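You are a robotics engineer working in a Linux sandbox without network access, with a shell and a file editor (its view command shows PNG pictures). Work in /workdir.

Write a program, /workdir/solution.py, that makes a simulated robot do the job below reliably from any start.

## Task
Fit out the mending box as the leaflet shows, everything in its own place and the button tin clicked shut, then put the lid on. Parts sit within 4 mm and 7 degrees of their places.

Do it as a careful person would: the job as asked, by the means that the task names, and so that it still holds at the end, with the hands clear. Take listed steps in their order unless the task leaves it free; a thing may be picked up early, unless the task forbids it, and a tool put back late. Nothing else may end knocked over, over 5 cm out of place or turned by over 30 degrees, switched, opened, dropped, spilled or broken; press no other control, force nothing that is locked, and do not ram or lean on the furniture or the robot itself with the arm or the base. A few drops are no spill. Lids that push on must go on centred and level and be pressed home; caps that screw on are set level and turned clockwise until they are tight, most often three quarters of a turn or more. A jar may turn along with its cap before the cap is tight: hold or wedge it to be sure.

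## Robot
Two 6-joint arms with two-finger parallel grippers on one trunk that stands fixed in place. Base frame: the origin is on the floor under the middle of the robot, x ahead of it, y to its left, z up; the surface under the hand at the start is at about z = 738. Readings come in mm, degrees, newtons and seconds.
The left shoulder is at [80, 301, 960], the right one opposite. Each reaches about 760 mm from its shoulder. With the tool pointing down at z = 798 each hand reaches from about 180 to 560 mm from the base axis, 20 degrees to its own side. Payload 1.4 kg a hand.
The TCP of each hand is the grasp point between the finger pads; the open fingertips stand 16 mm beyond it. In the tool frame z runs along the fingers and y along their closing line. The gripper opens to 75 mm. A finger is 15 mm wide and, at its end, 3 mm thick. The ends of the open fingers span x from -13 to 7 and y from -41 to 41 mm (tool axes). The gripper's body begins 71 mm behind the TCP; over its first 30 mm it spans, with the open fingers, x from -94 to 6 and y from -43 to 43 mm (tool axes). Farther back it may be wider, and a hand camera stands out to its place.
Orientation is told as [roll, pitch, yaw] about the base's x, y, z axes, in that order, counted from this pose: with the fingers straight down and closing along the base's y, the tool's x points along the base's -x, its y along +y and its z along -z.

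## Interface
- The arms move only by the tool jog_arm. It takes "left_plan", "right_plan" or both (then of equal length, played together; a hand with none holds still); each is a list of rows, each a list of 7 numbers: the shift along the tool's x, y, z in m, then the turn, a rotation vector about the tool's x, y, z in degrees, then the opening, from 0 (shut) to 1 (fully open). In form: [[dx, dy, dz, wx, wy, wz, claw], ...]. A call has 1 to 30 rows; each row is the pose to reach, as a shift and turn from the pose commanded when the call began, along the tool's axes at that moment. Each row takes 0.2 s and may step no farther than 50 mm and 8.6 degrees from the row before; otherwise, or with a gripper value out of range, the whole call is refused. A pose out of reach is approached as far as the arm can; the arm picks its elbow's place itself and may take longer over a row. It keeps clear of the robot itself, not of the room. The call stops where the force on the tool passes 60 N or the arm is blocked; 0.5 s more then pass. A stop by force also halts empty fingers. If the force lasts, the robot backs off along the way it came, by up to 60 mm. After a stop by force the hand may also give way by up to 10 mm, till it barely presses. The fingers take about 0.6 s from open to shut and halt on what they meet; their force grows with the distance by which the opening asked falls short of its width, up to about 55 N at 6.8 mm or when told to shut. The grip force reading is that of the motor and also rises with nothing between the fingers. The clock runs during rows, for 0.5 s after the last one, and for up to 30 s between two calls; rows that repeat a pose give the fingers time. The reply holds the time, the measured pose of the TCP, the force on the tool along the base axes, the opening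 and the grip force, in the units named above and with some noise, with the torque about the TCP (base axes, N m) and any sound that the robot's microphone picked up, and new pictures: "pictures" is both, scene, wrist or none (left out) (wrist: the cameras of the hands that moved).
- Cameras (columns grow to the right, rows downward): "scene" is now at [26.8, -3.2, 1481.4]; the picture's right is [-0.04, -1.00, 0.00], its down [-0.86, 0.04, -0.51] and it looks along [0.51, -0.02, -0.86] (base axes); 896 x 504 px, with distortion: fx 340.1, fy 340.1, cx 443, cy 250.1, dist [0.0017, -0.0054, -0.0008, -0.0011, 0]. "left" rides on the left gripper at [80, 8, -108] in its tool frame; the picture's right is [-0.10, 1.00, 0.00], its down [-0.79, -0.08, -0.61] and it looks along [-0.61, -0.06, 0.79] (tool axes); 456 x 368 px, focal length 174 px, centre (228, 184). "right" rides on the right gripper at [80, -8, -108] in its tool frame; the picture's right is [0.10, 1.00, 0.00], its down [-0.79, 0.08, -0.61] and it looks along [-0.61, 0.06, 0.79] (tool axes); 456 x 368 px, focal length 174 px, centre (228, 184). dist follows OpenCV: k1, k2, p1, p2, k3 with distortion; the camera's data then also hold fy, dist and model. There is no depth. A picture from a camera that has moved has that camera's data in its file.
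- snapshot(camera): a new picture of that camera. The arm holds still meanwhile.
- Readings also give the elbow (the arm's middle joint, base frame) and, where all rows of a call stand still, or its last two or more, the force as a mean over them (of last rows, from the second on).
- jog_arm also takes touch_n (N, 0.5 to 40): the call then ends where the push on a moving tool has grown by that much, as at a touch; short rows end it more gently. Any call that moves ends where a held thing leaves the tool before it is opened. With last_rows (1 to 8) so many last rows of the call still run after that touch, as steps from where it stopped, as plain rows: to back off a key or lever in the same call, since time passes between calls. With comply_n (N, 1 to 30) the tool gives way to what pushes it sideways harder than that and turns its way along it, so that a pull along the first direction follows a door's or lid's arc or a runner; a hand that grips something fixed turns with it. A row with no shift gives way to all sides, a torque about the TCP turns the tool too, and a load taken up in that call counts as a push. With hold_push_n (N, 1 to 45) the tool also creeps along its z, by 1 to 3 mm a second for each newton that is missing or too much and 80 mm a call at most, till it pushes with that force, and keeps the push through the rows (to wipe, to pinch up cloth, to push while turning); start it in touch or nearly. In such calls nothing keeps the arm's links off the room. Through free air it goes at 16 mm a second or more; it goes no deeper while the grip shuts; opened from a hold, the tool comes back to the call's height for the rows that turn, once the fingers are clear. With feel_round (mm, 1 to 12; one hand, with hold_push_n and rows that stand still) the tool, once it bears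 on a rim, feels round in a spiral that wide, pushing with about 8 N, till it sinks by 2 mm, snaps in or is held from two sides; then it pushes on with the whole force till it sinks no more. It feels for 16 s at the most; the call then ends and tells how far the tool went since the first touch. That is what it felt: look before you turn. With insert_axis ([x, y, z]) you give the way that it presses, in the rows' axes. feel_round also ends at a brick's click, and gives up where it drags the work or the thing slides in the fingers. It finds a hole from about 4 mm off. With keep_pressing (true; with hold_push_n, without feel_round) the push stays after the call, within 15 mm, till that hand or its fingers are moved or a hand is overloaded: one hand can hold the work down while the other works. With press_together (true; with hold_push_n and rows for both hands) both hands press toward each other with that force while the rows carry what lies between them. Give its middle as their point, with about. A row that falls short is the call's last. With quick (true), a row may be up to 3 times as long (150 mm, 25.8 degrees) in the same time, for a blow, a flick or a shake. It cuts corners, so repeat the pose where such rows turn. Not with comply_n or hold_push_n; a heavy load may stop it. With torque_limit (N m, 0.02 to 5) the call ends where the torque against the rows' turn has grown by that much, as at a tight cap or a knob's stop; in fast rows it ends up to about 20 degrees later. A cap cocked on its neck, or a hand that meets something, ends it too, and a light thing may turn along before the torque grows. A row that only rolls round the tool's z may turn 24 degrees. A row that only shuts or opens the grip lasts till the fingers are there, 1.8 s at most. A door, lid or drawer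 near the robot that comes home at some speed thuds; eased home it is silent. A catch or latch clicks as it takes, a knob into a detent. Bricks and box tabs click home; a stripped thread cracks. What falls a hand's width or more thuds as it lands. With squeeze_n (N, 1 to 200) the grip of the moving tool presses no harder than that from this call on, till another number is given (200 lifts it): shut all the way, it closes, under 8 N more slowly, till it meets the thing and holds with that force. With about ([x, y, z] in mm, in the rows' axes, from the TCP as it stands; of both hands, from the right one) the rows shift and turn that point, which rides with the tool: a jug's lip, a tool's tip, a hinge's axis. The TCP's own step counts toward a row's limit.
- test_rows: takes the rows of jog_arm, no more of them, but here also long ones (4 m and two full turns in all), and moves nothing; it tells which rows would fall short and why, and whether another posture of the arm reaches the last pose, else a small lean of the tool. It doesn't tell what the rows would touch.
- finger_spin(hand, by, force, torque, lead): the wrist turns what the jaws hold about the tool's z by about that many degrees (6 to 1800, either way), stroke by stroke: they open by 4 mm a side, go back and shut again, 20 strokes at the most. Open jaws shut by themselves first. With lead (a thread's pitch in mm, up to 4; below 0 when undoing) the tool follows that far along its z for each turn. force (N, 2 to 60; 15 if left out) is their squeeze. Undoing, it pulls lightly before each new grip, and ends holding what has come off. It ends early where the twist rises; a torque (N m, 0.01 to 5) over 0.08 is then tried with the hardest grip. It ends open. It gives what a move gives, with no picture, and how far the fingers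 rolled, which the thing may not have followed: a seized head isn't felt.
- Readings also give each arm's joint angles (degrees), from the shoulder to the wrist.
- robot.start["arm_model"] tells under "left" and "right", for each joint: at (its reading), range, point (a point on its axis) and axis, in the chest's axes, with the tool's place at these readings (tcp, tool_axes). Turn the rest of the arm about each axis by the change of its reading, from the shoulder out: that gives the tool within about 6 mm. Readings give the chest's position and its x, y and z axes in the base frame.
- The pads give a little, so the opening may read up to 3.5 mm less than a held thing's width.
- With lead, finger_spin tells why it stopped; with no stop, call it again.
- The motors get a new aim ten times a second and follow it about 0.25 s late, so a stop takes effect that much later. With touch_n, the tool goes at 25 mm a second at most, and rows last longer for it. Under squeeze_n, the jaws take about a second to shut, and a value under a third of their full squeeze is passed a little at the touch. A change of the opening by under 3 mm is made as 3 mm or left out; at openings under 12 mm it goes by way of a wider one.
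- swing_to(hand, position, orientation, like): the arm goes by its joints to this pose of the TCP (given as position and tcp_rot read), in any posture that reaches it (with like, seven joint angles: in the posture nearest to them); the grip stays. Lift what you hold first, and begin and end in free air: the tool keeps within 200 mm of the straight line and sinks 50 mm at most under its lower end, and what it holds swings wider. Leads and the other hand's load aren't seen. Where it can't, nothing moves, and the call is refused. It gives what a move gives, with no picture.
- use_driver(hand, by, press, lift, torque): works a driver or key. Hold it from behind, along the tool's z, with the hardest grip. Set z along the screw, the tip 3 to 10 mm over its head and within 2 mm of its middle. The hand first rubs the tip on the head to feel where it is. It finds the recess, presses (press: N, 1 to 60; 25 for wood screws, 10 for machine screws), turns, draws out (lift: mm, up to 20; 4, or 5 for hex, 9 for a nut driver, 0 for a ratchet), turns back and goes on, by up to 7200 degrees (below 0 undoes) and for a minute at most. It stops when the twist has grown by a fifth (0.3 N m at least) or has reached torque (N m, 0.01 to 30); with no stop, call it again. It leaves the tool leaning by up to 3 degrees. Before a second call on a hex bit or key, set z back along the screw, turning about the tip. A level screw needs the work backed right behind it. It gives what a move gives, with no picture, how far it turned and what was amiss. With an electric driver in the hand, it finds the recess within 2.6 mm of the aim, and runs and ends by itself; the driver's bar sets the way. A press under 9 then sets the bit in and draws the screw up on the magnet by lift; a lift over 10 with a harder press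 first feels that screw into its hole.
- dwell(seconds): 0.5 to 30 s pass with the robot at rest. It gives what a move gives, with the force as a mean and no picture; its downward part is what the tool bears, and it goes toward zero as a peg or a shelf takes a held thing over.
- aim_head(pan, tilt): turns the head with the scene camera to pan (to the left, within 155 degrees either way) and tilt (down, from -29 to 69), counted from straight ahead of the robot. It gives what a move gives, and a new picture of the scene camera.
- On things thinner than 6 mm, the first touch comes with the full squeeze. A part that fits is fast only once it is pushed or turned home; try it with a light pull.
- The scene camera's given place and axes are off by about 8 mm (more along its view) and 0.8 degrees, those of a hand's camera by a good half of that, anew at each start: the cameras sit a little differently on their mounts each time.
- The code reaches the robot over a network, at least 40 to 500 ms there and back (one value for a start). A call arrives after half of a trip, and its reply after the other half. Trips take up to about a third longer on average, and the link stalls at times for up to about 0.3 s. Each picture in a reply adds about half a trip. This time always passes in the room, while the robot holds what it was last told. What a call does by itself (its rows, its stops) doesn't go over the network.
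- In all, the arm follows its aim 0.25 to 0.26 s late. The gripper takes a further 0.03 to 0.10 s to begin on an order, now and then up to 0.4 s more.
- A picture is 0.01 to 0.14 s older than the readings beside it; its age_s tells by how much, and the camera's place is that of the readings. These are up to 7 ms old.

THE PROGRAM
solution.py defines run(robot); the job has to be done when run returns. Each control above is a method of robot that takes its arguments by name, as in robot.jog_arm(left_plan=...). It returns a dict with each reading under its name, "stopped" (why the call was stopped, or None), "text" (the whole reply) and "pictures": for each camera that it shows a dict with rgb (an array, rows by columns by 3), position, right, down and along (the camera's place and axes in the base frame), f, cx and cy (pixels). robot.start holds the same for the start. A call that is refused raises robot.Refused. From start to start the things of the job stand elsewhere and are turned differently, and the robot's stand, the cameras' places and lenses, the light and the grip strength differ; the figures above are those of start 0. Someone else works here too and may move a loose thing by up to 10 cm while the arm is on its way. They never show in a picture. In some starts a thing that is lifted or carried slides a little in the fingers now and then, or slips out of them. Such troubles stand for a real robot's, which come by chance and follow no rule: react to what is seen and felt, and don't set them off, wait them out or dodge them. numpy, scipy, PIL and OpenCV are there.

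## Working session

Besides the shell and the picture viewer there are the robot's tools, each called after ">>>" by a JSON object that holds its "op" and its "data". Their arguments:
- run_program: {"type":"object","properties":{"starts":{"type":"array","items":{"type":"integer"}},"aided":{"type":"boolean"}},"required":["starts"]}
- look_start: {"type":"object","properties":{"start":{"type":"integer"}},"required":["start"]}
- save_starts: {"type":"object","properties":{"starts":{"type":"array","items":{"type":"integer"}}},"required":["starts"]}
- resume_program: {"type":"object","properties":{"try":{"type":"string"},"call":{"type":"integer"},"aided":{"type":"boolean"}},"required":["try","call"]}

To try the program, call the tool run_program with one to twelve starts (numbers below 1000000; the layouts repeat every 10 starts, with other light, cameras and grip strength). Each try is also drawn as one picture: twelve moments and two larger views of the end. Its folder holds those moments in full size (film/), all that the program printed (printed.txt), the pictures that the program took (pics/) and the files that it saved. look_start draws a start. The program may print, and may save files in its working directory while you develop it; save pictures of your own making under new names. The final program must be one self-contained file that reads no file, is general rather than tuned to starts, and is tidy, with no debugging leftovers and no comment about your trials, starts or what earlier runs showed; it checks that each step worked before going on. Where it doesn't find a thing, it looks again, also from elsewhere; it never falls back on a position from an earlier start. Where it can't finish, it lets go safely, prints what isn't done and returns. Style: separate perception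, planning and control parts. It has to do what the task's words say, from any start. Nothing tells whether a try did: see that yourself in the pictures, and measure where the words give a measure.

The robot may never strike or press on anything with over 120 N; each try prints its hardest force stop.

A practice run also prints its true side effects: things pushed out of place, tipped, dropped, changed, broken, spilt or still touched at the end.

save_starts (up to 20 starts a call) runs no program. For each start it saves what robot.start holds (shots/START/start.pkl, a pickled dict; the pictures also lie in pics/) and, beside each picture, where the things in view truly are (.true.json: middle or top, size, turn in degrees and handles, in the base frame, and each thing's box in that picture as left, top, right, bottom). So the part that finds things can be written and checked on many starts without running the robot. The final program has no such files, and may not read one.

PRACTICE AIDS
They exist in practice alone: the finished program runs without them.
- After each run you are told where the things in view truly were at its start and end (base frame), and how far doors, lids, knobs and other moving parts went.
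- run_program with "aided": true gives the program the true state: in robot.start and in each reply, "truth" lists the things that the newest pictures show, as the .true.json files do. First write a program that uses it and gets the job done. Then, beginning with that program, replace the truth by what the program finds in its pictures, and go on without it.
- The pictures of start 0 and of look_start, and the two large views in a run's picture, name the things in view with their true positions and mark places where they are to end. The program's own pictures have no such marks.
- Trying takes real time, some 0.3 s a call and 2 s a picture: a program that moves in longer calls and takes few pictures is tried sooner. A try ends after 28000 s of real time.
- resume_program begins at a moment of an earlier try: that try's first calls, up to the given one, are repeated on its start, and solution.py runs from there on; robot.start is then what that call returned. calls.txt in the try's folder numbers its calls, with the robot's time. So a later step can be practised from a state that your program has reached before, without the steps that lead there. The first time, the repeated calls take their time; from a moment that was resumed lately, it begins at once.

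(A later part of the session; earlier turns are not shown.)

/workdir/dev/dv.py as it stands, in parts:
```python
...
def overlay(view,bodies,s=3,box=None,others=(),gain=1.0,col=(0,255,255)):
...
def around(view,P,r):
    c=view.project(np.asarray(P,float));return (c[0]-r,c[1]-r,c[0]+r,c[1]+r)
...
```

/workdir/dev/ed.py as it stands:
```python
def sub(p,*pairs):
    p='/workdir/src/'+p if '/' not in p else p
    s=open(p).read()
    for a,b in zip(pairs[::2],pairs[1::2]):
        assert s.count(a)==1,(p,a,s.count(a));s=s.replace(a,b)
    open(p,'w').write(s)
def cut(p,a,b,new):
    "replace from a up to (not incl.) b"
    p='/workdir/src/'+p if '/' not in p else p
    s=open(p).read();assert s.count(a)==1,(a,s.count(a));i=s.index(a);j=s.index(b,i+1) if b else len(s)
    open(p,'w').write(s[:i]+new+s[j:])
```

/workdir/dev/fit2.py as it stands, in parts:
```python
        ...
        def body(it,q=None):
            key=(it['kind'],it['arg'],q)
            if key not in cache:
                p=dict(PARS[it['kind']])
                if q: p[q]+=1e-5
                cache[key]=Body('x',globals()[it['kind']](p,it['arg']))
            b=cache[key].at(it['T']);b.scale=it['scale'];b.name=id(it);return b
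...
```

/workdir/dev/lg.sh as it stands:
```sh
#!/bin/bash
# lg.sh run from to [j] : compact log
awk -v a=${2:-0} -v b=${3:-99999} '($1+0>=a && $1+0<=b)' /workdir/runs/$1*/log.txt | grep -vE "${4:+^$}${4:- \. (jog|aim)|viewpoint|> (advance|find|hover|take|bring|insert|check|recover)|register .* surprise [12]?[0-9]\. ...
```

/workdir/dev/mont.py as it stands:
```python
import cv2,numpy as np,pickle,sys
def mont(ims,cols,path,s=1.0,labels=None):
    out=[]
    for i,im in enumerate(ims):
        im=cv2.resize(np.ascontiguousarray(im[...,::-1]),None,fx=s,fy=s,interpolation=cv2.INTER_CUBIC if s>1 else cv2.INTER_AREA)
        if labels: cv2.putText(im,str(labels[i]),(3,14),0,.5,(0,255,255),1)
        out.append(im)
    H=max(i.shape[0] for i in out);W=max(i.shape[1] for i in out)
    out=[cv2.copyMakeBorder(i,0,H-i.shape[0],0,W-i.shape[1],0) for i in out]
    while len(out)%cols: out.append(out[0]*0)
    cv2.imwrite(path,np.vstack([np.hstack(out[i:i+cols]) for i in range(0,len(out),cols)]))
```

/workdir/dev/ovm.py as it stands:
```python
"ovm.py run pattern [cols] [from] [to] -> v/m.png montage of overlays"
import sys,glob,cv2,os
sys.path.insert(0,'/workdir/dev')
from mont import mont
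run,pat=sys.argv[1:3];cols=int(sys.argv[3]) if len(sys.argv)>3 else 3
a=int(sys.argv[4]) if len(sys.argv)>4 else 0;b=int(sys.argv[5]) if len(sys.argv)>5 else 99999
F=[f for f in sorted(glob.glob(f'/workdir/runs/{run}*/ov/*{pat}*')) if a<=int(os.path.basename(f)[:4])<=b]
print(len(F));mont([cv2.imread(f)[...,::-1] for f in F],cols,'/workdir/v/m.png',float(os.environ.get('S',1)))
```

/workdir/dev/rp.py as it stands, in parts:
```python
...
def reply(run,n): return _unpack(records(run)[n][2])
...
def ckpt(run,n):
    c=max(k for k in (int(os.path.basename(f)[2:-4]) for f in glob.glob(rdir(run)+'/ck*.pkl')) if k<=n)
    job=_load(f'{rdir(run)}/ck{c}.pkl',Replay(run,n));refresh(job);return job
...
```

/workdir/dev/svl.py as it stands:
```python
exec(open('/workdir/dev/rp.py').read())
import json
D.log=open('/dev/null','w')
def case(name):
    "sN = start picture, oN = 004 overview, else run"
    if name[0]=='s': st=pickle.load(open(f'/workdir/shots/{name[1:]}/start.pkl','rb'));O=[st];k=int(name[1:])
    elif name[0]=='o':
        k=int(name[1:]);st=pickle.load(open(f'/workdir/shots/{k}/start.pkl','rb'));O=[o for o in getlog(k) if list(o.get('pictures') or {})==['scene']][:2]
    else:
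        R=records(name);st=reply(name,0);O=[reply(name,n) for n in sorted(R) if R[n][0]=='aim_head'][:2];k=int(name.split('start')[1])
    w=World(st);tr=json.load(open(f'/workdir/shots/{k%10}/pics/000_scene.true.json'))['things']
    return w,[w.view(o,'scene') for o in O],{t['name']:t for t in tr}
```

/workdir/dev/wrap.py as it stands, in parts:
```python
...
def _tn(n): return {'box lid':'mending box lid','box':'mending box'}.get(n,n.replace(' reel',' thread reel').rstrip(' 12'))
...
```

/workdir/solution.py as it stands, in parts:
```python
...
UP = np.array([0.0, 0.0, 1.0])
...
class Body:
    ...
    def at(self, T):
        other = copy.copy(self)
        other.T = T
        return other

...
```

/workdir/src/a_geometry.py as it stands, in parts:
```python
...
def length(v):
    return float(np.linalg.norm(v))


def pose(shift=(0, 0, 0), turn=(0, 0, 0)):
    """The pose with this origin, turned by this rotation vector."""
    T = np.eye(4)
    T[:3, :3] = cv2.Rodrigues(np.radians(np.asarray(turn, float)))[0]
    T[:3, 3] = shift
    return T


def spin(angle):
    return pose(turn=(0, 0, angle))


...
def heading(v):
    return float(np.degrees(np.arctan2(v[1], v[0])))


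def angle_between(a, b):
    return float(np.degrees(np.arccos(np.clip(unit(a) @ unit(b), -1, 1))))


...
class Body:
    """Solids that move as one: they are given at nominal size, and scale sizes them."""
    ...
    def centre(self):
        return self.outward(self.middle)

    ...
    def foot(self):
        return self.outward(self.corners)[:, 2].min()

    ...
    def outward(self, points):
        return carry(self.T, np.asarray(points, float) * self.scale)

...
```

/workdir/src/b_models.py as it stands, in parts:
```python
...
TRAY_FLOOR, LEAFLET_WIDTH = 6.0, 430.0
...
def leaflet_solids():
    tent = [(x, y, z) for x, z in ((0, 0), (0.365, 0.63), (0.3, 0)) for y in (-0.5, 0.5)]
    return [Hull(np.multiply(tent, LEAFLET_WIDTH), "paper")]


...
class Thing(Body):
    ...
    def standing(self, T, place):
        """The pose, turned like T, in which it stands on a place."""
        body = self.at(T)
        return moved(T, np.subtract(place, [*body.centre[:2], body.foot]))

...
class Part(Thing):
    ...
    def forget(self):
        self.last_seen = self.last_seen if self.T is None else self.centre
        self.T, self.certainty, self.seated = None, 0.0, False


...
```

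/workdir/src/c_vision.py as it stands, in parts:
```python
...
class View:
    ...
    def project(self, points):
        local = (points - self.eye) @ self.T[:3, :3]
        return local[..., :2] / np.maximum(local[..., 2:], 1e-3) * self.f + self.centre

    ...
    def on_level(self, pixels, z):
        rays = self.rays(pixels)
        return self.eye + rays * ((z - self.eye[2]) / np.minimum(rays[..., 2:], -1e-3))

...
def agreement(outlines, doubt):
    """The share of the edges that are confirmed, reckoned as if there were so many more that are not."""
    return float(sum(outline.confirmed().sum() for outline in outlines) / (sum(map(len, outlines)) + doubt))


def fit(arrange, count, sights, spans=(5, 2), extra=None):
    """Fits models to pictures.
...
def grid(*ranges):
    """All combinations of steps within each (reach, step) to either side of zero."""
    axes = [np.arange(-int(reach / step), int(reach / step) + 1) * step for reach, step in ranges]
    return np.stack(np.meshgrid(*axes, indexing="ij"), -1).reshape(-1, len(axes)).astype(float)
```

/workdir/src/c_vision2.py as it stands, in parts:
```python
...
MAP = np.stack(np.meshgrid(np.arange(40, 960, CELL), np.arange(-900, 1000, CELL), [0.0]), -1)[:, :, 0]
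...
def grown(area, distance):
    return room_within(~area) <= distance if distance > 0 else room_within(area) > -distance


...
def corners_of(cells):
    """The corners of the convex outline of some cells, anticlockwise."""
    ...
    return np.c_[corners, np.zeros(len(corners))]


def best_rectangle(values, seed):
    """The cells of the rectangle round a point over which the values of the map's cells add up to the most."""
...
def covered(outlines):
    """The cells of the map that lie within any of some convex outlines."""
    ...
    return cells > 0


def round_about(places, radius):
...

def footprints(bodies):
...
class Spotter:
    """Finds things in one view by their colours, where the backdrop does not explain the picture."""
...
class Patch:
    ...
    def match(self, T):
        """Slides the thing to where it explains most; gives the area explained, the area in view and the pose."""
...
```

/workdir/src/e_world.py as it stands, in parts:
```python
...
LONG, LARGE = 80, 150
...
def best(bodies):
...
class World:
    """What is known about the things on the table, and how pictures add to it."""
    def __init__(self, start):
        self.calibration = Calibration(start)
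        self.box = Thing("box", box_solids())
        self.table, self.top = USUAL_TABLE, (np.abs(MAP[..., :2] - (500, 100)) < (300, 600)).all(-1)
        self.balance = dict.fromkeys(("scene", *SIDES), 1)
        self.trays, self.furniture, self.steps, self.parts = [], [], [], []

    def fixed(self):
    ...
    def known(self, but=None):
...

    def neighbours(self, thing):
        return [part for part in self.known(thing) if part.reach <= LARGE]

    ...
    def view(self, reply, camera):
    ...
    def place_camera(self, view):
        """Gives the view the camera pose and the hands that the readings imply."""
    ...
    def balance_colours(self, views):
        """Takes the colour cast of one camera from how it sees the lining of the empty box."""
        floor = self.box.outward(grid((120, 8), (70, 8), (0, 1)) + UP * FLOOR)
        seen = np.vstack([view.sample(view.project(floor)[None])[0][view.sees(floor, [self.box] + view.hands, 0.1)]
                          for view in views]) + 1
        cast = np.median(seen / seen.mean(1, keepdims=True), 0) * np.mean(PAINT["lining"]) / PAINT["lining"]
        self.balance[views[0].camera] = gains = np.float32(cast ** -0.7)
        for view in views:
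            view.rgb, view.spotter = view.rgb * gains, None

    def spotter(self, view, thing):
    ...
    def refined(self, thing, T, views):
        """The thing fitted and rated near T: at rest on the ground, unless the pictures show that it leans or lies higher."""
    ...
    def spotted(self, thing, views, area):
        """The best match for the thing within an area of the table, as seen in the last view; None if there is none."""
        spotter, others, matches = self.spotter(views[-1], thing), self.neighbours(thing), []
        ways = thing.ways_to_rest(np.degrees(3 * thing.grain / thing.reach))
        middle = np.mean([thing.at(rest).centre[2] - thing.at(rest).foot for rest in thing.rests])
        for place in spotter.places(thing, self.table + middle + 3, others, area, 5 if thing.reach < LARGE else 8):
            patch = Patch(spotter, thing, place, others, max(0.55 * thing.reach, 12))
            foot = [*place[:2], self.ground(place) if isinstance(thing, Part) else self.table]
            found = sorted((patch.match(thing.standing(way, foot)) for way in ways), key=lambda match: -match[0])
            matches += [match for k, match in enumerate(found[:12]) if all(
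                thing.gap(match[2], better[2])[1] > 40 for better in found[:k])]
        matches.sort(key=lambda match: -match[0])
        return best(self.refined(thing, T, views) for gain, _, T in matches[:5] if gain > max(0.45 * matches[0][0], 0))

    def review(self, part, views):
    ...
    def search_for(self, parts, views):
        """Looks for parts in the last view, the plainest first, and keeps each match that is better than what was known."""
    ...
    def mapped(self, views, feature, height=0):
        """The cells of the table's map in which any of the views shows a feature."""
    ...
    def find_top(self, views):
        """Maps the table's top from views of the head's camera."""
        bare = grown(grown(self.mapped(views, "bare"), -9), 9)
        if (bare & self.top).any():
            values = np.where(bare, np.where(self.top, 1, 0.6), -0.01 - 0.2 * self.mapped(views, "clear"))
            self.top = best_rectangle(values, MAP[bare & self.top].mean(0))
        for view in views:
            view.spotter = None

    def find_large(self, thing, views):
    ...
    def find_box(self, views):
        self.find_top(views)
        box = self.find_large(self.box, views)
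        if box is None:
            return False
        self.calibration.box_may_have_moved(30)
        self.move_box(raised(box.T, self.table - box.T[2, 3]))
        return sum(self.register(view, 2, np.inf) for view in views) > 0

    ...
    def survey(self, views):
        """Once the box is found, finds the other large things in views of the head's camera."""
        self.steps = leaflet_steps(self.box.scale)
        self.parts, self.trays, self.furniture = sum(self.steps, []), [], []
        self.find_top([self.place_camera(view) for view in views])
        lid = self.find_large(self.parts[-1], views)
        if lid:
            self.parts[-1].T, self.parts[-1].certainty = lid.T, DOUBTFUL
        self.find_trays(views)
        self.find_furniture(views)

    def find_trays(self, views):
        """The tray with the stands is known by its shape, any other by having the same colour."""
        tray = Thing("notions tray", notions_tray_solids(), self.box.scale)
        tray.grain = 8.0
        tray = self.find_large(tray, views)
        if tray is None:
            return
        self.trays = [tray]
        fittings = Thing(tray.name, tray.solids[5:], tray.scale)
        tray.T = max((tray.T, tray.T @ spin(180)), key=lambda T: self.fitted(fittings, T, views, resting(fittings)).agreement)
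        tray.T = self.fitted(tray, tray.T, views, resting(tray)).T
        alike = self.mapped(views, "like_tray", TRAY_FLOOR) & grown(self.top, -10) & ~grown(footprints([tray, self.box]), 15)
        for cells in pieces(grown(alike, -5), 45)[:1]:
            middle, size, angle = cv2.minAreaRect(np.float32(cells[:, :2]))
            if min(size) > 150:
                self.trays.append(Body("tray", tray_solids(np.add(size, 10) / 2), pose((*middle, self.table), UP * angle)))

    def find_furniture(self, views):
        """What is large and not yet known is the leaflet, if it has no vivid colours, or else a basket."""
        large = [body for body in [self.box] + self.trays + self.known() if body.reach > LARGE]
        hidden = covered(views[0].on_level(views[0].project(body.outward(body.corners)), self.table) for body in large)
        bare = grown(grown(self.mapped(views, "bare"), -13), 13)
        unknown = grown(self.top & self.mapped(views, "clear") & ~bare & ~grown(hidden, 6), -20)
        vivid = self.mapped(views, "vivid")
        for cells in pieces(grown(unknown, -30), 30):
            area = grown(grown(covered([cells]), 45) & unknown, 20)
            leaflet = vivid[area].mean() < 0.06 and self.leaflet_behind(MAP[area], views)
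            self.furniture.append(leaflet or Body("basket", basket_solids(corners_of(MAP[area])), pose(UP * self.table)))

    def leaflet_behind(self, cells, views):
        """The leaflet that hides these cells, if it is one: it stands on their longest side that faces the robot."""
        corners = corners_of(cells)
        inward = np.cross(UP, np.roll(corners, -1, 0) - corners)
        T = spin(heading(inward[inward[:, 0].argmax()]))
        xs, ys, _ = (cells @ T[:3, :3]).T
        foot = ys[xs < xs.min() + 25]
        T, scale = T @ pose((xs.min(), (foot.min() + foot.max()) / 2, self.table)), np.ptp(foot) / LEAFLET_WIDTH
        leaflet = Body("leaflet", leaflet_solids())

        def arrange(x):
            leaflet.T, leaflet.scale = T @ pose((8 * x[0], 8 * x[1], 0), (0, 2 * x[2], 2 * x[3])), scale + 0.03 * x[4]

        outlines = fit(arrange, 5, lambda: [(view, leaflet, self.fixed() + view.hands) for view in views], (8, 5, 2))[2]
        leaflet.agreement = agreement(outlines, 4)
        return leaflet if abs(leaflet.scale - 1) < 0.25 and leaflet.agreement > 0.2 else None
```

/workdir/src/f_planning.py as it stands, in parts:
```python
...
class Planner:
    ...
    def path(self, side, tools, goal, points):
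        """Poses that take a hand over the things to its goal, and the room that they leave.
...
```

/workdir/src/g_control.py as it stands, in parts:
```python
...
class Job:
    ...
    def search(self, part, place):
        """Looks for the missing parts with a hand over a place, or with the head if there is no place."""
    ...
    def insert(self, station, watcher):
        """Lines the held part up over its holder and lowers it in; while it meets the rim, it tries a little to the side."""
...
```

```bash
cd /workdir && python - <<'E'
import sys;sys.path.insert(0,'dev')
from ed import *
cut('e_world.py','''        bare = grown(grown(self.mapped(views, "bare"), -9), 9)''','''        for view in views:
            view.spotter = None
''','''        bare, taken = grown(grown(self.mapped(views, "bare"), -9), 9), footprints(self.large())
        self.top = best_rectangle(np.select([taken, bare], [2, 1], -0.01 - 0.25 * self.mapped(views, "clear")), self.box.centre)
''')
sub('e_world.py','''        self.find_top(views)
        box = self.find_large(self.box, views)
        if box is None:''','''        box = self.find_large(self.box, views)
        if box is None:''',
'''        self.find_top([self.place_camera(view) for view in views])
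        lid = self.find_large(self.parts[-1], views)
''','''        lid = self.find_large(self.parts[-1], [self.place_camera(view) for view in views])
''','''        self.find_trays(views)
        self.find_furniture(views)
''','''        self.find_notions_tray(views)
        self.find_top(views)
        self.find_plain_tray(views)
        self.find_furniture(views)
''',
'''    def find_trays(self, views):
        """The tray with the stands is known by its shape, any other by having the same colour."""
''','''    def find_notions_tray(self, views):
''',
'''        alike = self.mapped(views, "like_tray", TRAY_FLOOR) & grown(self.top, -10) & ~grown(footprints([tray, self.box]), 15)
''','''
    def find_plain_tray(self, views):
        """The other tray is known by having the colour of the first."""
        alike = self.mapped(views, "like_tray", TRAY_FLOOR) & grown(self.top, -10) & ~grown(footprints(self.trays + [self.box]), 15)
''',
'''        large = [body for body in [self.box] + self.trays + self.known() if body.reach > LARGE]
        hidden = covered(views[0].on_level(views[0].project(body.outward(body.corners)), self.table) for body in large)
''','''        hidden = covered(views[0].on_level(views[0].project(body.outward(body.corners)), self.table) for body in self.large())
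''',
'''    def neighbours(self, thing):''','''    def large(self):
        return [self.box] + self.trays + [part for part in self.known() if part.reach > LARGE]

    def neighbours(self, thing):''',
'(np.abs(MAP[..., :2] - (500, 100)) < (300, 600))','(np.abs(MAP[..., :2] - (480, 50)) < (330, 680))')
E
cat > dev/sv.py <<'E'
"survey benchmark: python dev/sv.py case..."
exec(open('/workdir/dev/svl.py').read())
ims=[]
for run in sys.argv[1:]:
    w,V,tr=case(run)
    ok=w.find_box(V);w.balance_colours(V);w.survey(V)
    c=corners_of(MAP[w.top]);f=lambda b:f"{b.name[:2]} {b.centre[0]:.0f},{b.centre[1]:.0f}"+(f" s{b.scale:.2f} a{b.agreement:.2f}" if b.name[:2]=='le' else '')
    print(run[-7:],f"agr {V[0].agreement:.2f} yaw {(heading(w.box.T[:3,0])-tr['mending box']['yaw']+180)%360-180:.0f} err",[round(length(b.centre-tr[_tn(b.name)]['centre'])) for b in [w.box]+w.known()],'top',sorted(np.int32(cv2.minAreaRect(np.float32(c[:,:2]))[1]).tolist()),'|'.join(map(f,w.trays+sorted(w.furniture,key=lambda b:b.name))),flush=True)
    for v in V[:int(os.environ.get('N',0))]:
        im=overlay(v,w.trays+w.furniture+w.known(),1,gain=1.3)
        sp=w.spotter(v,w.box);im[sp.bare]=im[sp.bare]*[.6,1,.6]
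        P=np.vstack([np.linspace(a,b,30) for a,b in zip(c,np.roll(c,1,0))])+UP*w.table
        for p in v.project(P): cv2.circle(im,tuple(np.int32(p).tolist()),1,(255,0,0),-1)
        ims.append(im)
if ims: mont(ims,int(os.environ.get('C',2)),'/workdir/v/m.png',float(os.environ.get('S',.9)))
E
export OMP_NUM_THREADS=1 OPENBLAS_NUM_THREADS=1; (python dev/sv.py $(for k in 0 1 2 3 4; do echo o$k 020_start1$k; done) > /tmp/1.txt 2>&1 &) ; python dev/sv.py $(for k in 5 6 7 8 9; do echo o$k 020_start1$k; done) > /tmp/2.txt 2>&1; sleep 8; cat /tmp/1.txt /tmp/2.txt
```

```text
o0 agr 0.89 yaw -0 err [4, 9] top [668, 1336] no 492,348|tr 467,-280|ba 770,688|le 805,161 s0.91 a0.91
start10 agr 0.92 yaw 0 err [3, 5] top [676, 1324] no 485,350|tr 466,-274|ba 766,700|le 796,167 s0.90 a0.90
o1 agr 0.92 yaw 0 err [10, 8] top [697, 1308] no 513,364|tr 485,-263|ba 778,681|le 728,115 s0.99 a0.76
start11 agr 0.85 yaw -1 err [10, 12] top [711, 1323] no 526,351|tr 482,-278|ba 792,679|le 765,96 s1.02 a0.86
o2 agr 0.91 yaw -1 err [9, 16] top [656, 1344] no 520,346|tr 504,-308|ba 786,675|le 847,6 s1.00 a0.86
start12 agr 0.93 yaw -0 err [11, 18] top [652, 1347] no 521,353|tr 510,-304|ba 784,691|le 851,15 s1.00 a0.86
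o3 agr 0.86 yaw -1 err [3, 3] top [786, 1322] no 475,322|tr 327,-296|ba 788,599|le 676,-62 s1.00 a0.92
start13 agr 0.83 yaw -0 err [5, 6] top [783, 1302] no 471,322|tr 327,-291|ba 787,587|le 672,-59 s0.99 a0.90
o4 agr 0.85 yaw 1 err [10, 15] top [769, 1090] no 292,491|tr 418,-129|le 635,341 s1.03 a0.90
start14 agr 0.88 yaw 0 err [4, 16] top [760, 1113] no 306,493|tr 423,-140|ba 392,744|le 652,335 s1.04 a0.89
o5 agr 0.82 yaw 0 err [4, 7] top [785, 1322] no 510,196|tr 364,-410|ba 798,477|le 759,-194 s0.89 a0.93
start15 agr 0.91 yaw 0 err [2, 7] top [789, 1325] no 511,195|tr 366,-412|ba 802,497|le 761,-196 s0.89 a0.91
o6 agr 0.88 yaw -0 err [12, 18] top [797, 1342] no 490,281|tr 392,-331|ba 786,585|le 751,-108 s1.05 a0.84
start16 agr 0.87 yaw 0 err [11, 18] top [804, 1355] no 492,288|tr 400,-330|ba 788,618|le 759,-102 s1.05 a0.81
o7 agr 0.87 yaw 0 err [12, 18] top [803, 1345] no 539,357|tr 393,-275|ba 800,28|ba 808,657
start17 agr 0.86 yaw 1 err [18, 23] top [797, 1352] no 537,368|tr 401,-270|ba 806,657|le 732,100 s0.86 a0.37
o8 agr 0.85 yaw -0 err [16, 22] top [800, 1348] no 483,347|tr 343,-246|ba 784,642|le 722,-32 s1.00 a0.90
start18 agr 0.79 yaw 0 err [12, 19] top [792, 1340] no 476,351|tr 344,-238|ba 780,662|le 718,-22 s0.99 a0.90
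o9 agr 0.83 yaw -0 err [16, 14] top [704, 1289] no 473,408|tr 568,-210|ba 710,774|ba 836,174
start19 agr 0.83 yaw -1 err [20, 19] top [700, 1285] no 473,402|tr 564,-213|ba 694,765|le 812,239 s0.79 a0.50
```

```bash
cd /workdir && python - <<'E'
import sys;sys.path.insert(0,'dev')
from ed import *
cut('e_world.py','''        T, scale = T @ pose((xs.min()''',None,'''        leaflet = Body("leaflet", leaflet_solids(), T @ pose((xs.min(), (foot.min() + foot.max()) / 2, self.table)))

        def arrange(x):
            leaflet.T, leaflet.scale = T @ pose((8 * x[0], 8 * x[1], 0), (0, 2 * x[2], 2 * x[3])), scale + 0.03 * x[4]

        sights = [(view, leaflet, self.fixed() + view.hands) for view in views]
        for reach in (8, 3):
            T, scale = leaflet.T, leaflet.scale
            search(arrange, grid((0.6 * reach, 0.75), (reach, 0.75), (0, 1), (reach, 1), (reach / 2, 0.66)), sights[0])
        T, scale = leaflet.T, leaflet.scale
        leaflet.agreement = agreement(fit(arrange, 5, lambda: sights, (6, 4, 2))[2], 4)
        return leaflet if abs(leaflet.scale - 1) < 0.25 and leaflet.agreement > 0.3 else None
''')
sub('e_world.py','''        self.top = best_rectangle(np.select([taken, bare], [2, 1], -0.01 - 0.25 * self.mapped(views, "clear")), self.box.centre)
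''','''        values = np.select([taken, bare, self.mapped(views, "vivid"), self.mapped(views, "clear")], [2, 1, 0.1, -0.25], -0.01)
        self.top = best_rectangle(values, self.box.centre)
''')
E
export OMP_NUM_THREADS=1 OPENBLAS_NUM_THREADS=1; (python dev/sv.py $(for k in 0 1 2 3 4; do echo o$k 020_start1$k; done) > /tmp/1.txt 2>&1 &) ; python dev/sv.py $(for k in 5 6 7 8 9; do echo o$k 020_start1$k; done) > /tmp/2.txt 2>&1; sleep 8; cat /tmp/1.txt /tmp/2.txt | sed -E 's/agr.*top/top/; s/no [^|]*\|tr [^|]*//'
```

```text
o0 top [668, 1336] |ba 770,688|le 805,161 s0.91 a0.91
start10 top [668, 1324] |ba 766,704|le 797,167 s0.90 a0.90
o1 top [697, 1308] |ba 778,681|le 757,116 s1.02 a0.87
start11 top [711, 1323] |ba 792,679|le 765,96 s1.02 a0.85
o2 top [656, 1344] |ba 786,675|le 847,6 s1.00 a0.86
start12 top [652, 1347] |ba 784,691|le 851,15 s1.00 a0.86
o3 top [786, 1322] |ba 788,599|le 676,-62 s1.00 a0.92
start13 top [783, 1302] |ba 787,587|le 672,-59 s0.99 a0.90
o4 top [771, 1265] |ba 532,837|le 635,341 s1.03 a0.88
start14 top [774, 1286] |ba 552,841|le 651,335 s1.04 a0.88
o5 top [785, 1322] |ba 798,477|le 759,-194 s0.89 a0.93
start15 top [789, 1325] |ba 802,497|le 761,-196 s0.89 a0.91
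o6 top [797, 1342] |ba 786,585|le 751,-108 s1.05 a0.84
start16 top [804, 1355] |ba 788,618|le 759,-102 s1.05 a0.81
o7 top [803, 1345] |ba 808,657|le 767,85 s0.89 a0.40
start17 top [797, 1352] |ba 806,657|le 766,59 s1.04 a0.89
o8 top [800, 1348] |ba 784,642|le 722,-32 s1.00 a0.90
start18 top [792, 1340] |ba 780,662|le 718,-22 s0.99 a0.90
o9 top [704, 1289] |ba 710,774|le 813,224 s0.88 a0.93
start19 top [700, 1285] |ba 694,765|le 809,218 s0.87 a0.88
```

```bash
cd /workdir && python - <<'E'
import sys;sys.path.insert(0,'dev')
from ed import *
sub('e_world.py','''            leaflet = vivid[area].mean() < 0.06 and self.leaflet_behind(MAP[area], views)
''','''            leaflet = vivid[area].mean() < 0.06 and best(self.leaflet_behind(MAP[area], views[::step]) for step in (1, -1))
''','''        leaflet.agreement = agreement(fit(arrange, 5, lambda: sights, (6, 4, 2))[2], 4)
        return leaflet if abs(leaflet.scale - 1) < 0.25 and leaflet.agreement > 0.3 else None''','''        leaflet.merit = agreement(fit(arrange, 5, lambda: sights, (6, 4, 2))[2], 4)
        return leaflet if abs(leaflet.scale - 1) < 0.25 and leaflet.merit > 0.3 else None''','for reach in (8, 3):','for reach in (8, 5):')
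sub('/workdir/dev/sv.py','b.agreement:.2f}"','b.merit:.2f}"')
E
export OMP_NUM_THREADS=1 OPENBLAS_NUM_THREADS=1; (python dev/sv.py o7 s2{0,1,3,4,5,6,7,8,9} > /tmp/1.txt 2>&1 &) ; python dev/sv.py s3{0,1,2,3,4,5,6,7,8,9} > /tmp/2.txt 2>&1; sleep 15; cat /tmp/1.txt /tmp/2.txt | sed -E 's/top \[[^]]*\]//'
```

```text
o7 agr 0.87 yaw 0 err [12, 18]  no 539,357|tr 393,-275|ba 808,657|le 762,46 s1.04 a0.89
s20 agr 0.82 yaw 0 err [8, 7]  no 488,363|tr 382,-271|ba 766,714|le 805,177 s0.92 a0.84
s21 agr 0.05 yaw -176 err [466, 15]  no 514,379|tr 432,-240|ba 690,215|ba 780,693|ba 242,28|ba 272,636|ba 239,-236
s23 agr 0.87 yaw -0 err [3, 7]  no 473,330|tr 329,-297|ba 838,519|le 679,-59 s1.01 a0.85
s24 agr 0.82 yaw -1 err [4, 17]  no 305,491|tr 381,-150|le 629,379 s0.82 a0.51
s25 agr 0.79 yaw -0 err [8, 14]  no 519,190|tr 430,-430|ba 804,471|le 776,-205 s0.90 a0.94
s26 agr 0.06 yaw -104 err [421, 24]  no 476,266|ba 847,-366|ba 861,472|ba 919,86|le 294,-160 s1.00 a0.50
s27 agr 0.90 yaw -0 err [12, 20]  no 545,359|tr 391,-274|le 771,88 s0.87 a0.59
s28 agr 0.41 yaw 1 err [20, 61]  no 488,339|tr 358,-239|ba 786,634|ba 638,-490|ba 744,-382
s29 agr 0.77 yaw 0 err [20, 280]  no 465,408|ba 698,695|ba 276,80|le 810,231 s0.88 a0.87
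s30 agr 0.80 yaw -0 err [14, 64]  no 493,369|tr 441,-258|ba 770,716|ba 658,-450|le 810,180 s0.92 a0.82
s31 agr 0.74 yaw 0 err [15, 18]  no 515,369|le 766,130 s1.00 a0.80|le 976,652 s0.81 a0.39
s32 agr 0.84 yaw 1 err [14, 19]  no 520,362|tr 473,-299|ba 780,691|le 863,46 s0.93 a0.61
s33 agr 0.88 yaw -0 err [6, 10]  no 471,329|tr 314,-286|ba 914,425|le 675,-54 s1.00 a0.87
s34 agr 0.67 yaw 1 err [15, 18]  no 288,493|le 639,341 s1.05 a0.89|le 274,-24 s1.13 a0.31
s35 agr 0.77 yaw 0 err [6, 14]  no 517,196|tr 359,-412|ba 804,481|le 781,-200 s0.91 a0.91
s36 agr 0.05 yaw 88 err [507, 378]  no 485,283|tr 380,-321|ba 778,610|ba 875,-340|ba 236,230|le 777,-18 s1.02 a0.35
s37 agr 0.84 yaw 1 err [19, 25]  no 552,355|tr 406,-274|ba 814,657|le 782,70 s0.95 a0.60
s38 agr 0.79 yaw 1 err [16, 21]  no 478,363|tr 348,-236|ba 820,544|le 753,75 s1.00 a0.43
s39 agr 0.76 yaw 0 err [25, 83]  no 459,411|tr 489,-217|ba 708,729|le 805,235 s0.88 a0.75
```

```bash
cd /workdir && grep -E "register|survey|search_for" runs/020_start17/log.txt | head -22 | sed -E 's/ +/ /g' | cut -c1-210;  X="path|register" W=170 dev/lg.sh 020_start17 46 60
```

```text
 7 18s register scene agr 0.86 surprise 1.6 box [ 529.9 73.9 735.2 -102.5] scale 0.958 [0.5s]
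 7 18s register scene agr 0.83 surprise 2.0 box [ 525.9 72.3 733.9 -102.6] scale 0.962 [0.5s]
 7 18s survey [('box', [526.0, 72.0, 761.0]), ('platform', [-74.0, 0.0, 1045.0]), ('notions tray', [537.0, 368.0, 751.0]), ('tray', [401.0, -270.0, 740.0]), ('leaflet', [767.0, 60.0, 879.0]), ('basket', [810.0,
 16 69s register right agr 0.87 surprise 4.0 box [ 523.8 63.1 739.3 -103.5] scale 0.957 [0.6s]
 16 69s register right agr 0.81 surprise 4.0 box [ 518.7 62.7 742.6 -103.4] scale 0.947 [0.6s]
 16 69s register right agr 0.85 surprise 8.8 box [ 519.7 61.7 741.4 -103.6] scale 0.949 [0.6s]
 19 81s register right agr 0.83 surprise 6.7 box [ 520.1 61.5 741.6 -103.6] scale 0.950 [0.6s]
 22 93s register right agr 0.80 surprise 5.6 box [ 520.4 61.7 742. -103.6] scale 0.951 [0.6s]
 24 100s register right agr 0.84 surprise 8.0 box [ 520.7 61.9 742.6 -103.5] scale 0.951 [0.5s]
 26 106s register right agr 0.82 surprise 5.3 box [ 521.2 61.2 742.8 -103.6] scale 0.952 [0.5s]
 35 136s register left agr 0.81 surprise 2.7 box [ 521.4 60.5 743.4 -103.7] scale 0.952 [0.5s]
 35 136s register left agr 0.83 surprise 3.8 box [ 521.6 60.3 743.2 -103.7] scale 0.952 [0.5s]
 35 136s register left agr 0.80 surprise 14.8 box [ 520.5 61.4 742.5 -103.6] scale 0.951 [0.5s]
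 38 146s register left agr 0.77 surprise 7.1 box [ 520.5 61.4 742.8 -103.6] scale 0.951 [0.5s]
 40 152s register left agr 0.80 surprise 6.9 box [ 520.5 61.6 742.9 -103.6] scale 0.951 [0.5s]
 43 162s register left agr 0.77 surprise 87.1 box [ 520.5 62.1 743.5 -103.5] scale 0.951 [0.6s]
 45 165s register left agr 0.75 surprise 13.7 box [ 520.7 62.1 743.4 -103.5] scale 0.952 [0.5s]
 45 165s survey [('box', [521.0, 62.0, 770.0]), ('platform', [-74.0, 0.0, 1045.0]), ('notions tray', [536.0, 355.0, 760.0]), ('tray', [392.0, -273.0, 750.0]), ('leaflet', [759.0, 46.0, 887.0]), ('basket', [813.
 45 165s search_for LonDiv:10!608 ShoDiv1:37!57 ShoDiv2:38 WhiRee:0 YelRee:56 RedRee:53 GreRee:33 BluRee:12 BlaRee:10!155 GreCas:32 PurCas:49 GolThi:31 SilThi:21 ButTin:19 PinCus:30 TinLid:72 DarMus:47 TapMea:7
 45 165s search_for LonDiv:10!608 WhiRee:0 BluRee:15 BlaRee:13!154 SilThi:25 ButTin:19 [3.1s]
 55 222s search_for LonDiv:0 WhiRee:0 BluRee:15 BlaRee:13!154 SilThi:25 ButTin:19 [3.5s]
 55 222s search_for LonDiv:0 WhiRee:0 BluRee:15 BlaRee:13!154 SilThi:25 ButTin:19 [3.3s]
48 review long divider False None
55 search_for LonDiv:0 WhiRee:0 BluRee:15 BlaRee:13!154 SilThi:25 ButTin:19
55 search_for LonDiv:0 WhiRee:0 BluRee:15 BlaRee:13!154 SilThi:25 ButTin:19
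58 search_for LonDiv:0 WhiRee:10!320
60 search_for LonDiv:0
```

```bash
cd /workdir && cat > dev/dbg.py <<'E'
def trace_spotted():
    f=World.refined
    def g(s,t,T,V):
        b=f(s,t,T,V);print('   ',t.at(T).centre.round(),round(heading(T[:3,0])),round(angle_between(T[:3,2],UP)),'->',b.centre.round(),round(heading(b.T[:3,0])),round(angle_between(b.T[:3,2],UP)),f'agr {b.agreement:.2f} merit {b.merit:.0f} cert {b.certainty:.2f}');return b
    World.refined=g
    p=Spotter.places
    def q(s,*a): r=p(s,*a);print(' places',[np.round(x[:2]).astype(int).tolist() for x in r]);return r
    Spotter.places=q
E
cat > /tmp/a.py <<'E'
exec(open('/workdir/dev/svl.py').read());exec(open('/workdir/dev/dbg.py').read())
run='020_start17';job=ckpt(run,45);w=job.world
for p in w.parts[:-1]: p.forget()
V=[w.view(reply(run,n),'scene') for n in (6,7)];trace_spotted()
p=w.parts[0]
for v in V: w.search_for([p],[v])
T=p.standing(spin(-14),(407,-203,w.table+6))
for v in V: w.refined(p,T,[v])
b=p.at(T)
mont([overlay(v,[],4,around(v,b.centre,90)) for v in V]+[np.uint8(np.dstack([cv2.resize(w.spotter(v,p).strange[int(y0):int(y1),int(x0):int(x1)],None,fx=4,fy=4)]*3)*100) for v in V[1:] for x0,y0,x1,y1 in [around(v,b.centre,90)]],3,'/workdir/v/m.png',.7)
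E
python /tmp/a.py
```

```text
 places [[416, -180], [956, -452], [524, -224], [304, -148], [572, 408]]
    [ 991. -377.  763.] 78 0 -> [ 988. -376.  763.] 77 0 agr 0.14 merit 1138 cert 0.10
 places [[416, -184], [956, -456], [528, -216], [304, -152], [572, 408]]
    [ 990. -389.  763.] 78 0 -> [ 988. -388.  763.] 78 0 agr 0.11 merit 1066 cert 0.09
    [ 407. -203.  769.] -14 0 -> [ 409. -203.  769.] -14 0 agr 0.90 merit 1867 cert 0.34
    [ 407. -203.  769.] -14 0 -> [ 407. -203.  769.] -14 0 agr 0.92 merit 1432 cert 0.29
```

```bash
cd /workdir && python - <<'E'
import sys;sys.path.insert(0,'dev')
from ed import *
sub('e_world.py','''        matches.sort(key=lambda match: -match[0])
        return best(self.refined(thing, T, views) for gain, _, T in matches[:5] if gain > max(0.45 * matches[0][0], 0))
''','''        bodies, least = [], 0
        for gain, _, T in sorted(matches, key=lambda match: -match[0]):
            if gain > least and len(bodies) < 5 and (area & round_about([thing.at(T).centre], 15)).any():
                bodies.append(self.refined(thing, T, views))
                least = max(least, gain * (0.45 if bodies[-1].agreement > 0.6 else 0.15))
        return best(bodies)
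''')
E
X="path" W=200 dev/lg.sh 020_start18 46 110
```

```text
47 review long divider True [353.4 -180.1 770.9] tilt 0 cert 0.40 terr [-0.6 -0.1 -1.1]
47 review short divider 1 True [403.1 -163.2 771.1] tilt 0 cert 0.43 terr [0.1 -0.2 -0.9]
47 review short divider 2 True [324.7 -113.7 770.5] tilt 0 cert 0.35 terr [-0.3 0.3 -1.5]
47 pick long divider cost 2.7 right [351 -180 787] tilt 15 width 3 stations 1
49 review long divider True [354 -179.9 771.2] tilt 0 cert 0.38 terr [0 0.1 -0.8]
51 lower -0.0
52 review long divider True [353 -179.4 770.6] tilt 0 cert 0.39 terr [-1 0.6 -1.4]
53 lower -0.8
55 put cost 1.6 [444 56 790] tilt 15 onward 0.0 tilt 0
60 in_hand long divider agr 0.71 moved(tool) [0.4 0.2 -1.8 -0.1 0.1 0] off seat [0.1 -2.3 78.6 -0.2 0.1 0]  [0.1 -0.6 -0.7]
62 in_hand long divider agr 0.69 moved(tool) [-0.4 -0.1 0.9 -0 -0 0.1] off seat [-0.9 0.1 47.1 -0 0.1 0.1]  [0.1 -0.2 -1.3]
66 lower 26.7
68 lower 28.4
71 in_hand long divider agr 0.74 moved(tool) [-2.4 0.2 0.4 -0.5 -8.6 -0.2] off seat [1.8 7.5 46 10 -1.8 0.5]  [-0 -1.4 -0.7]
73 register right agr 0.81 surprise 72.3 box [425.1 60.7 745.1 -99.6]
73 in_hand long divider agr 0.66 moved(tool) [0.3 -0.5 -0.9 -0.1 -0.1 0] off seat [-3.5 -2.9 32.3 2.1 -0.7 1.2]  [-0.2 -2.4 -0.1]
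75 lower 28.2
77 lower 28.7
80 in_hand long divider agr 0.60 moved(tool) [-0.1 0.1 2.9 -0 0 -0.2] off seat [-6.4 -3.7 34.8 0.6 -0.6 2.7]  [-0.1 -2.9 -2.5]
82 register left agr 0.70 surprise 690.5 box [424.8 60.3 745.1 -99.8]
82 register right agr 0.46 surprise 79.6 box [424.9 59.6 745.1 -100.4]
82 in_hand long divider agr 0.63 moved(tool) [-6 0.4 -3.2 -0.4 -6.9 -0.3] off seat [-9.4 1.2 34.9 6.5 -0.5 3.1]  [0.6 2.1 1.4]
84 register left agr 0.09 surprise inf box [423.5 57.6 745.1 -100.5]
84 register left agr 0.09 surprise inf box [423.5 57.6 745.1 -100.5]
84 register left agr 0.68 surprise 33.7 box [419.5 46 745.1 -102.8]
84 register right agr 0.07 surprise inf box [419.5 46 745.1 -102.8]
84 register right agr 0.07 surprise inf box [419.5 46 745.1 -102.8]
84 register right agr 0.26 surprise inf box [419.5 46 745.1 -102.8]
84 in_hand long divider agr 0.64 moved(tool) [-0.6 0.2 -1.4 -0 -0 0.3] off seat [-8.5 2.3 23.6 -0 1 3.9]  [1.1 1.5 2.3]
87 lower 8.4
89 lower 11.7
94 register left agr 0.28 surprise inf box [410.7 35.1 745.1 -104.7]
94 register left agr 0.28 surprise inf box [410.7 35.1 745.1 -104.7]
94 register left agr 0.67 surprise 107.5 box [410.7 35.1 745.1 -104.7]
94 register left agr 0.67 surprise 81.2 box [410.7 35.1 745.1 -104.7]
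94 register right agr 0.19 surprise inf box [410.7 35.1 745.1 -104.7]
94 register right agr 0.19 surprise inf box [410.7 35.1 745.1 -104.7]
94 register right agr 0.78 surprise 208.6 box [410.7 35.1 745.1 -104.7]
94 register right agr 0.78 surprise 147.6 box [410.7 35.1 745.1 -104.7]
94 in_hand long divider agr 0.77 moved(tool) [-1 0.4 4 -0 -0.2 0.3] off seat [-12.8 -6.7 16.5 0.2 3.5 2.6]  [-1.4 1.5 0.1]
96 register left agr 0.20 surprise inf box [410.7 35.1 745.1 -104.7]
96 register left agr 0.20 surprise inf box [410.7 35.1 745.1 -104.7]
96 register left agr 0.64 surprise 149.4 box [410.7 35.1 745.1 -104.7]
96 register left agr 0.65 surprise 111.1 box [410.7 35.1 745.1 -104.7]
96 register right agr 0.22 surprise inf box [410.7 35.1 745.1 -104.7]
96 register right agr 0.22 surprise inf box [410.7 35.1 745.1 -104.7]
96 register right agr 0.77 surprise 341.8 box [410.7 35.1 745.1 -104.7]
96 register right agr 0.77 surprise 241.5 box [410.7 35.1 745.1 -104.7]
103 register scene agr 0.05 surprise inf box [410.7 35.1 745.1 -104.7]
103 register scene agr 0.04 surprise inf box [410.7 35.1 745.1 -104.7]
103 register scene agr 0.34 surprise inf box [272.2 -74.2 745.1 -78.8]
103 MISHAP insert the box was not where it had been
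104 put cost 0.8 [490 19 781] tilt 1 onward 0.0 tilt 0
105 MISHAP bring the arm met something on its way
106 put cost 0.8 [490 19 781] tilt 1 onward 0.0 tilt 0
107 MISHAP bring the arm met something on its way
108 lower 200.7
110 ATTEMPT long divider 1.0 real 643 cpu 92
```

```bash
cd /workdir && X="path|register|in_hand" W=170 dev/lg.sh 020_start18 62 90 j; S=.8 python dev/ovm.py 020_start18 held 2 62 82
```

```text
62  jog lr 1 {'pictures': 'wrist'} [441.4, 64.5, 841.2] F [0.5, -0.6, -0.7] w 3.3 
63  jog r 1 [441.3, 64.7, 839.6] F [1.2, 0.0, -0.3] w 3.3 
64  jog r 10 {'touch_n': 4} [444.6, 68.0, 816.6] F [-2.4, -1.9, -0.6] w 3.3 stopped in row 8 (right hand): touch
65  jog r 6 {'touch_n': 4} [444.3, 68.1, 814.2] F [-2.5, -2.4, -0.8] w 3.3 stopped in row 3 (right hand): touch
66  jog r 6 {'touch_n': 4} [444.9, 68.5, 816.6] F [-1.0, -1.5, 0.6] w 3.3 stopped in row 2 (right hand): touch
66 lower 26.7
67  jog r 6 {'touch_n': 10} [444.7, 68.8, 814.4] F [0.3, 1.2, 1.1] w 3.3 stopped in row 3 (right hand): touch
68  jog r 6 {'touch_n': 10} [444.9, 68.5, 814.6] F [1.7, 1.4, 3.6] w 3.3 stopped in row 3 (right hand): touch
68 lower 28.4
69  jog r 3 [447.2, 71.1, 840.4] F [-0.2, 0.2, -0.5] w 3.3 
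70  jog r 1 [445.2, 67.5, 841.0] F [2.6, 2.6, -1.1] w 3.3 
71  jog lr 1 {'pictures': 'wrist'} [444.8, 66.4, 839.8] F [1.0, 1.0, 0.0] w 3.3 
72  jog r 4 [436.6, 60.1, 823.2] F [1.1, 0.0, 3.4] w 3.3 
73  jog lr 1 {'pictures': 'wrist'} [436.5, 60.2, 823.1] F [0.2, 0.3, 3.2] w 3.3 
74  jog r 2 [435.7, 61.0, 815.2] F [1.8, 2.0, 6.8] w 3.3 
75  jog r 10 {'touch_n': 4} [438.8, 64.8, 816.8] F [0.3, -1.3, 0.7] w 3.3 stopped in row 2 (right hand): touch
75 lower 28.2
76  jog r 9 {'touch_n': 10} [438.6, 63.9, 813.9] F [-1.8, -1.1, 0.4] w 3.3 stopped in row 5 (right hand): touch
77  jog r 5 {'touch_n': 10} [438.1, 62.8, 813.4] F [0.8, 2.1, 3.7] w 3.3 stopped in row 5 (right hand): touch
77 lower 28.7
78  jog r 2 [435.5, 61.7, 830.3] F [0.3, 2.5, -0.5] w 3.3 
79  jog r 1 [435.5, 60.3, 829.7] F [0.2, -0.6, 0.6] w 3.3 
80  jog lr 1 {'pictures': 'wrist'} [435.5, 60.5, 829.9] F [0.8, 1.3, 0.2] w 3.3 
81  jog r 1 [431.3, 54.3, 825.2] F [-0.3, 0.0, -0.4] w 3.3 
82  jog lr 1 {'pictures': 'wrist'} [431.1, 54.1, 825.6] F [1.1, 1.8, -0.5] w 3.3 
83  jog r 3 [422.5, 40.0, 813.7] F [0.7, 1.4, 0.3] w 3.3 
84  jog lr 1 {'pictures': 'wrist'} [419.1, 35.9, 813.2] F [1.8, 3.0, 0.8] w 3.3 
85  jog r 1 [422.6, 32.8, 812.8] F [0.7, 4.4, 0.2] w 3.3 
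86  jog r 7 {'touch_n': 4} [424.0, 35.5, 792.8] F [-1.7, -1.6, -0.1] w 3.3 stopped in row 7 (right hand): touch
87  jog r 2 {'touch_n': 4} [423.7, 36.0, 794.0] F [-0.9, 0.2, 1.5] w 3.3 stopped in row 2 (right hand): touch
87 lower 8.4
88  jog r 3 {'touch_n': 10} [422.5, 36.2, 792.6] F [1.3, 2.7, 2.5] w 3.3 stopped in row 3 (right hand): touch
89  jog r 2 {'touch_n': 10} [423.0, 35.9, 793.1] F [-0.5, 0.8, 0.2] w 3.3 stopped in row 2 (right hand): touch
89 lower 11.7
90  jog r 3 [416.7, 33.0, 810.5] F [-1.7, -1.7, -5.7] w 3.3 
90 viewpoint left cost 10.2 [276 192 927] tilt 35
5
```

View /workdir/v/m.png

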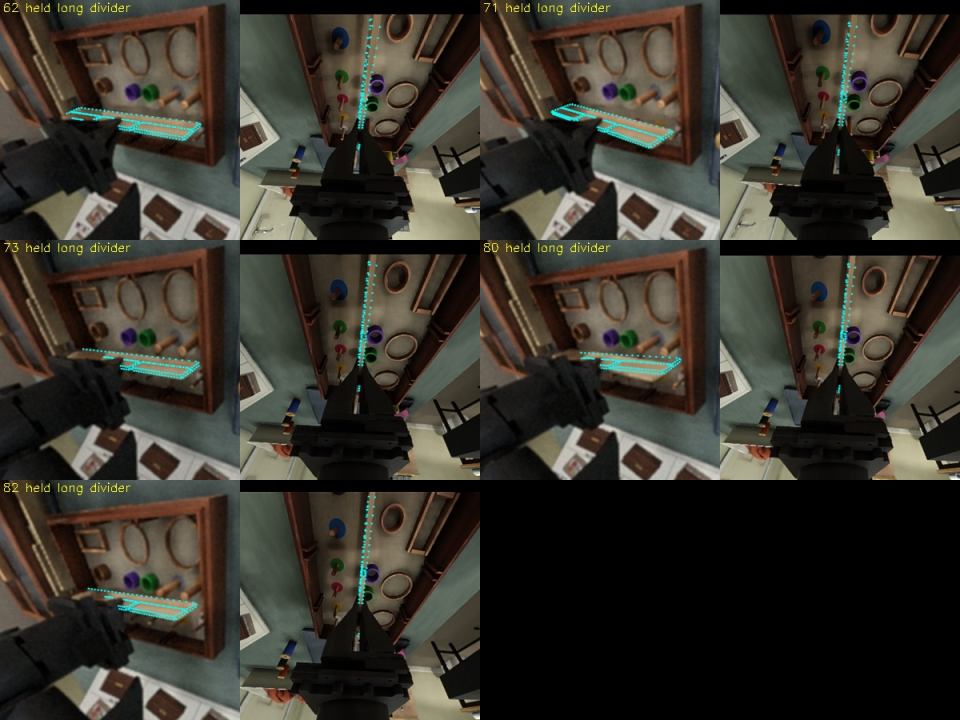

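```bash
cd /workdir && cat > dev/ins.py <<'E'
import sys,glob,re,collections
R=collections.defaultdict(list)
for f in sorted(glob.glob(f'/workdir/runs/{sys.argv[1]}_*/log.txt')):
    cur=None
    for l in open(f):
        if m:=re.search(r'pick (.*) cost',l): p=m[1]
        if '> insert' in l: cur=[f.split('start')[1].split('/')[0]+'@'+l.split()[0]+':'];R[re.sub(r'.* (reel|needle case|thimble)| \d',r'\1',p)].append(cur)
        elif re.search(r'> |ATTEMPT',l): cur=None
        elif cur is not None and (m:=re.search(r'lower (\S+)',l)): cur.append(round(float(m[1])))
for p,L in R.items():
    ok=[c for c in L if len(c)==2];print(p,len(ok),'at once',sorted(c[1] for c in ok)[::max(1,len(ok)-1)],'|',' | '.join(' '.join(map(str,c)) for c in L if len(c)!=2))
E
python dev/ins.py 020; X="path|register" W=170 dev/lg.sh 020_start19 46 165 | grep -v "review short\|lower"
```

```text
long divider 5 at once [2, 4] | 12@60: 45 3 | 18@60: 27 28 28 29 8 12
short divider 10 at once [3, 5] | 19@139: 16 20 3 | 19@176: 48 49 50 49 49 50 49 52
reel 25 at once [2, 5] | 
needle case 4 at once [3, 5] | 
thimble 2 at once [1, 5] | 12@441: 22 22 12 16 5
pin cushion 1 at once [5] | 
button tin 1 at once [4] | 
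tin lid 1 at once [6] | 
darning mushroom 1 at once [4] | 
tape measure 1 at once [2] | 
box lid 1 at once [2] | 
49 review long divider False None
56 search_for LonDiv:0 ShoDiv2:42 [5.7s]
56 search_for LonDiv:26
59 review long divider True [570.3 -149.4 766] tilt 0 cert 0.26 terr [0.3 -4.4 -2]
59 pick long divider cost inf left [570 -149 773] tilt 180 width 4 stations 1
59 MISHAP hover no hand can get it to its place
59 ATTEMPT long divider 1.0 real 352 cpu 77
61 review long divider True [570.1 -149.2 766.4] tilt 0 cert 0.30 terr [0.1 -4.2 -1.6]
61 pick long divider cost inf None None width None stations 0
61 MISHAP hover no hand can get it to its place
61 ATTEMPT long divider 2.0 real 358 cpu 77
63 review long divider True [571.8 -147.8 766.2] tilt 0 cert 0.31 terr [1.8 -2.8 -1.8]
65 search_for LonDiv:0
72 search_for LonDiv:0 ShoDiv1:58 [5.4s]
72 search_for LonDiv:0
72 pick long divider cost 29.4 right [457 -170 790] tilt 38 width 4 stations 1
75 review long divider True [570.6 -145.5 766] tilt 0 cert 0.37 terr [0.6 -0.5 -2]
79 MISHAP take the fingers met something
79 ATTEMPT long divider 3.0 real 413 cpu 91
81 review long divider True [569.8 -148.4 765.1] tilt 0 cert 0.31 terr [-0.2 -3.4 -2.9]
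83 search_for LonDiv:0
90 search_for LonDiv:0
90 search_for LonDiv:0
93 search_for LonDiv:0
95 search_for LonDiv:0
97 search_for LonDiv:0
97 pick long divider cost 30.6 right [455 -170 789] tilt 37 width 4 stations 1
100 review long divider True [569.7 -145.3 766] tilt 0 cert 0.32 terr [-0.3 -0.3 -2]
104 review long divider True [569.7 -147.3 765.9] tilt 0 cert 0.24 terr [-0.3 -2.3 -2.1]
107 put cost 2.1 [423 121 796] tilt 38 onward 0.0 tilt 0
115 in_hand long divider agr 0.78 moved(tool) [-1.1 0.3 1.3 0 -0.1 0] off seat [0.5 0.9 73.7 -0.5 0.2 0.1]  [2.7 -0.4 -2.6]
117 in_hand long divider agr 0.81 moved(tool) [0.1 0.1 -0.1 -0.1 0 -0] off seat [-1 -0.9 50.6 -0.6 0.3 0.2]  [2.2 -0.1 -2.7]
124 seen_through 0.05 agr 0.96
124 check_seat long divider True off [-0.2 1.1 -0.8 1.2 0.4 -0] [536 143.2 770] tilt 1 cert 0.24 terr [1 0.2 -2]
124 ATTEMPT short divider 2 0 real 541 cpu 111
126 notch_side 0.09
128 notch_side 1.68
128 notch_side 1.68
128 pick short divider 2 cost 18.7 right [545 -121 777] tilt 38 width 4 stations 2
136 put cost 13.8 [504 49 783] tilt 38 onward 9.3 tilt 0
139 in_hand short divider 2 agr 0.73 moved(tool) [-0.1 0.8 0.6 0 0 -0.1] off seat [-91.4 -20.1 77 0.1 -0.4 -0.4]  [1.4 -0.5 -2.2]
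141 in_hand short divider 2 agr 0.82 moved(tool) [-0.2 -0 -0.1 0 0 -0.1] off seat [-94.9 -19.5 50.3 -0.2 -0 0.1]  [1 0.2 -1.9]
150 in_hand short divider 2 agr 0.87 moved(tool) [-2.3 -0.2 -0.6 0.2 -1.4 -0] off seat [-93 -17.7 51.2 1.2 0.6 -0.2]  [1.1 0.5 -2.1]
152 in_hand short divider 2 agr 0.82 moved(tool) [0.7 -0.2 -0.3 0 -0 0] off seat [-91.9 -19.9 51.2 0.3 0.2 -0.4]  [1.1 -0.3 -3.1]
157 ATTEMPT short divider 1 0 real 627 cpu 118
161 notch_side 0.56
164 notch_side 1.35
164 notch_side 1.35
164 pick short divider 1 cost 7.9 right [499 -102 782] tilt 45 width 4 stations 1
```

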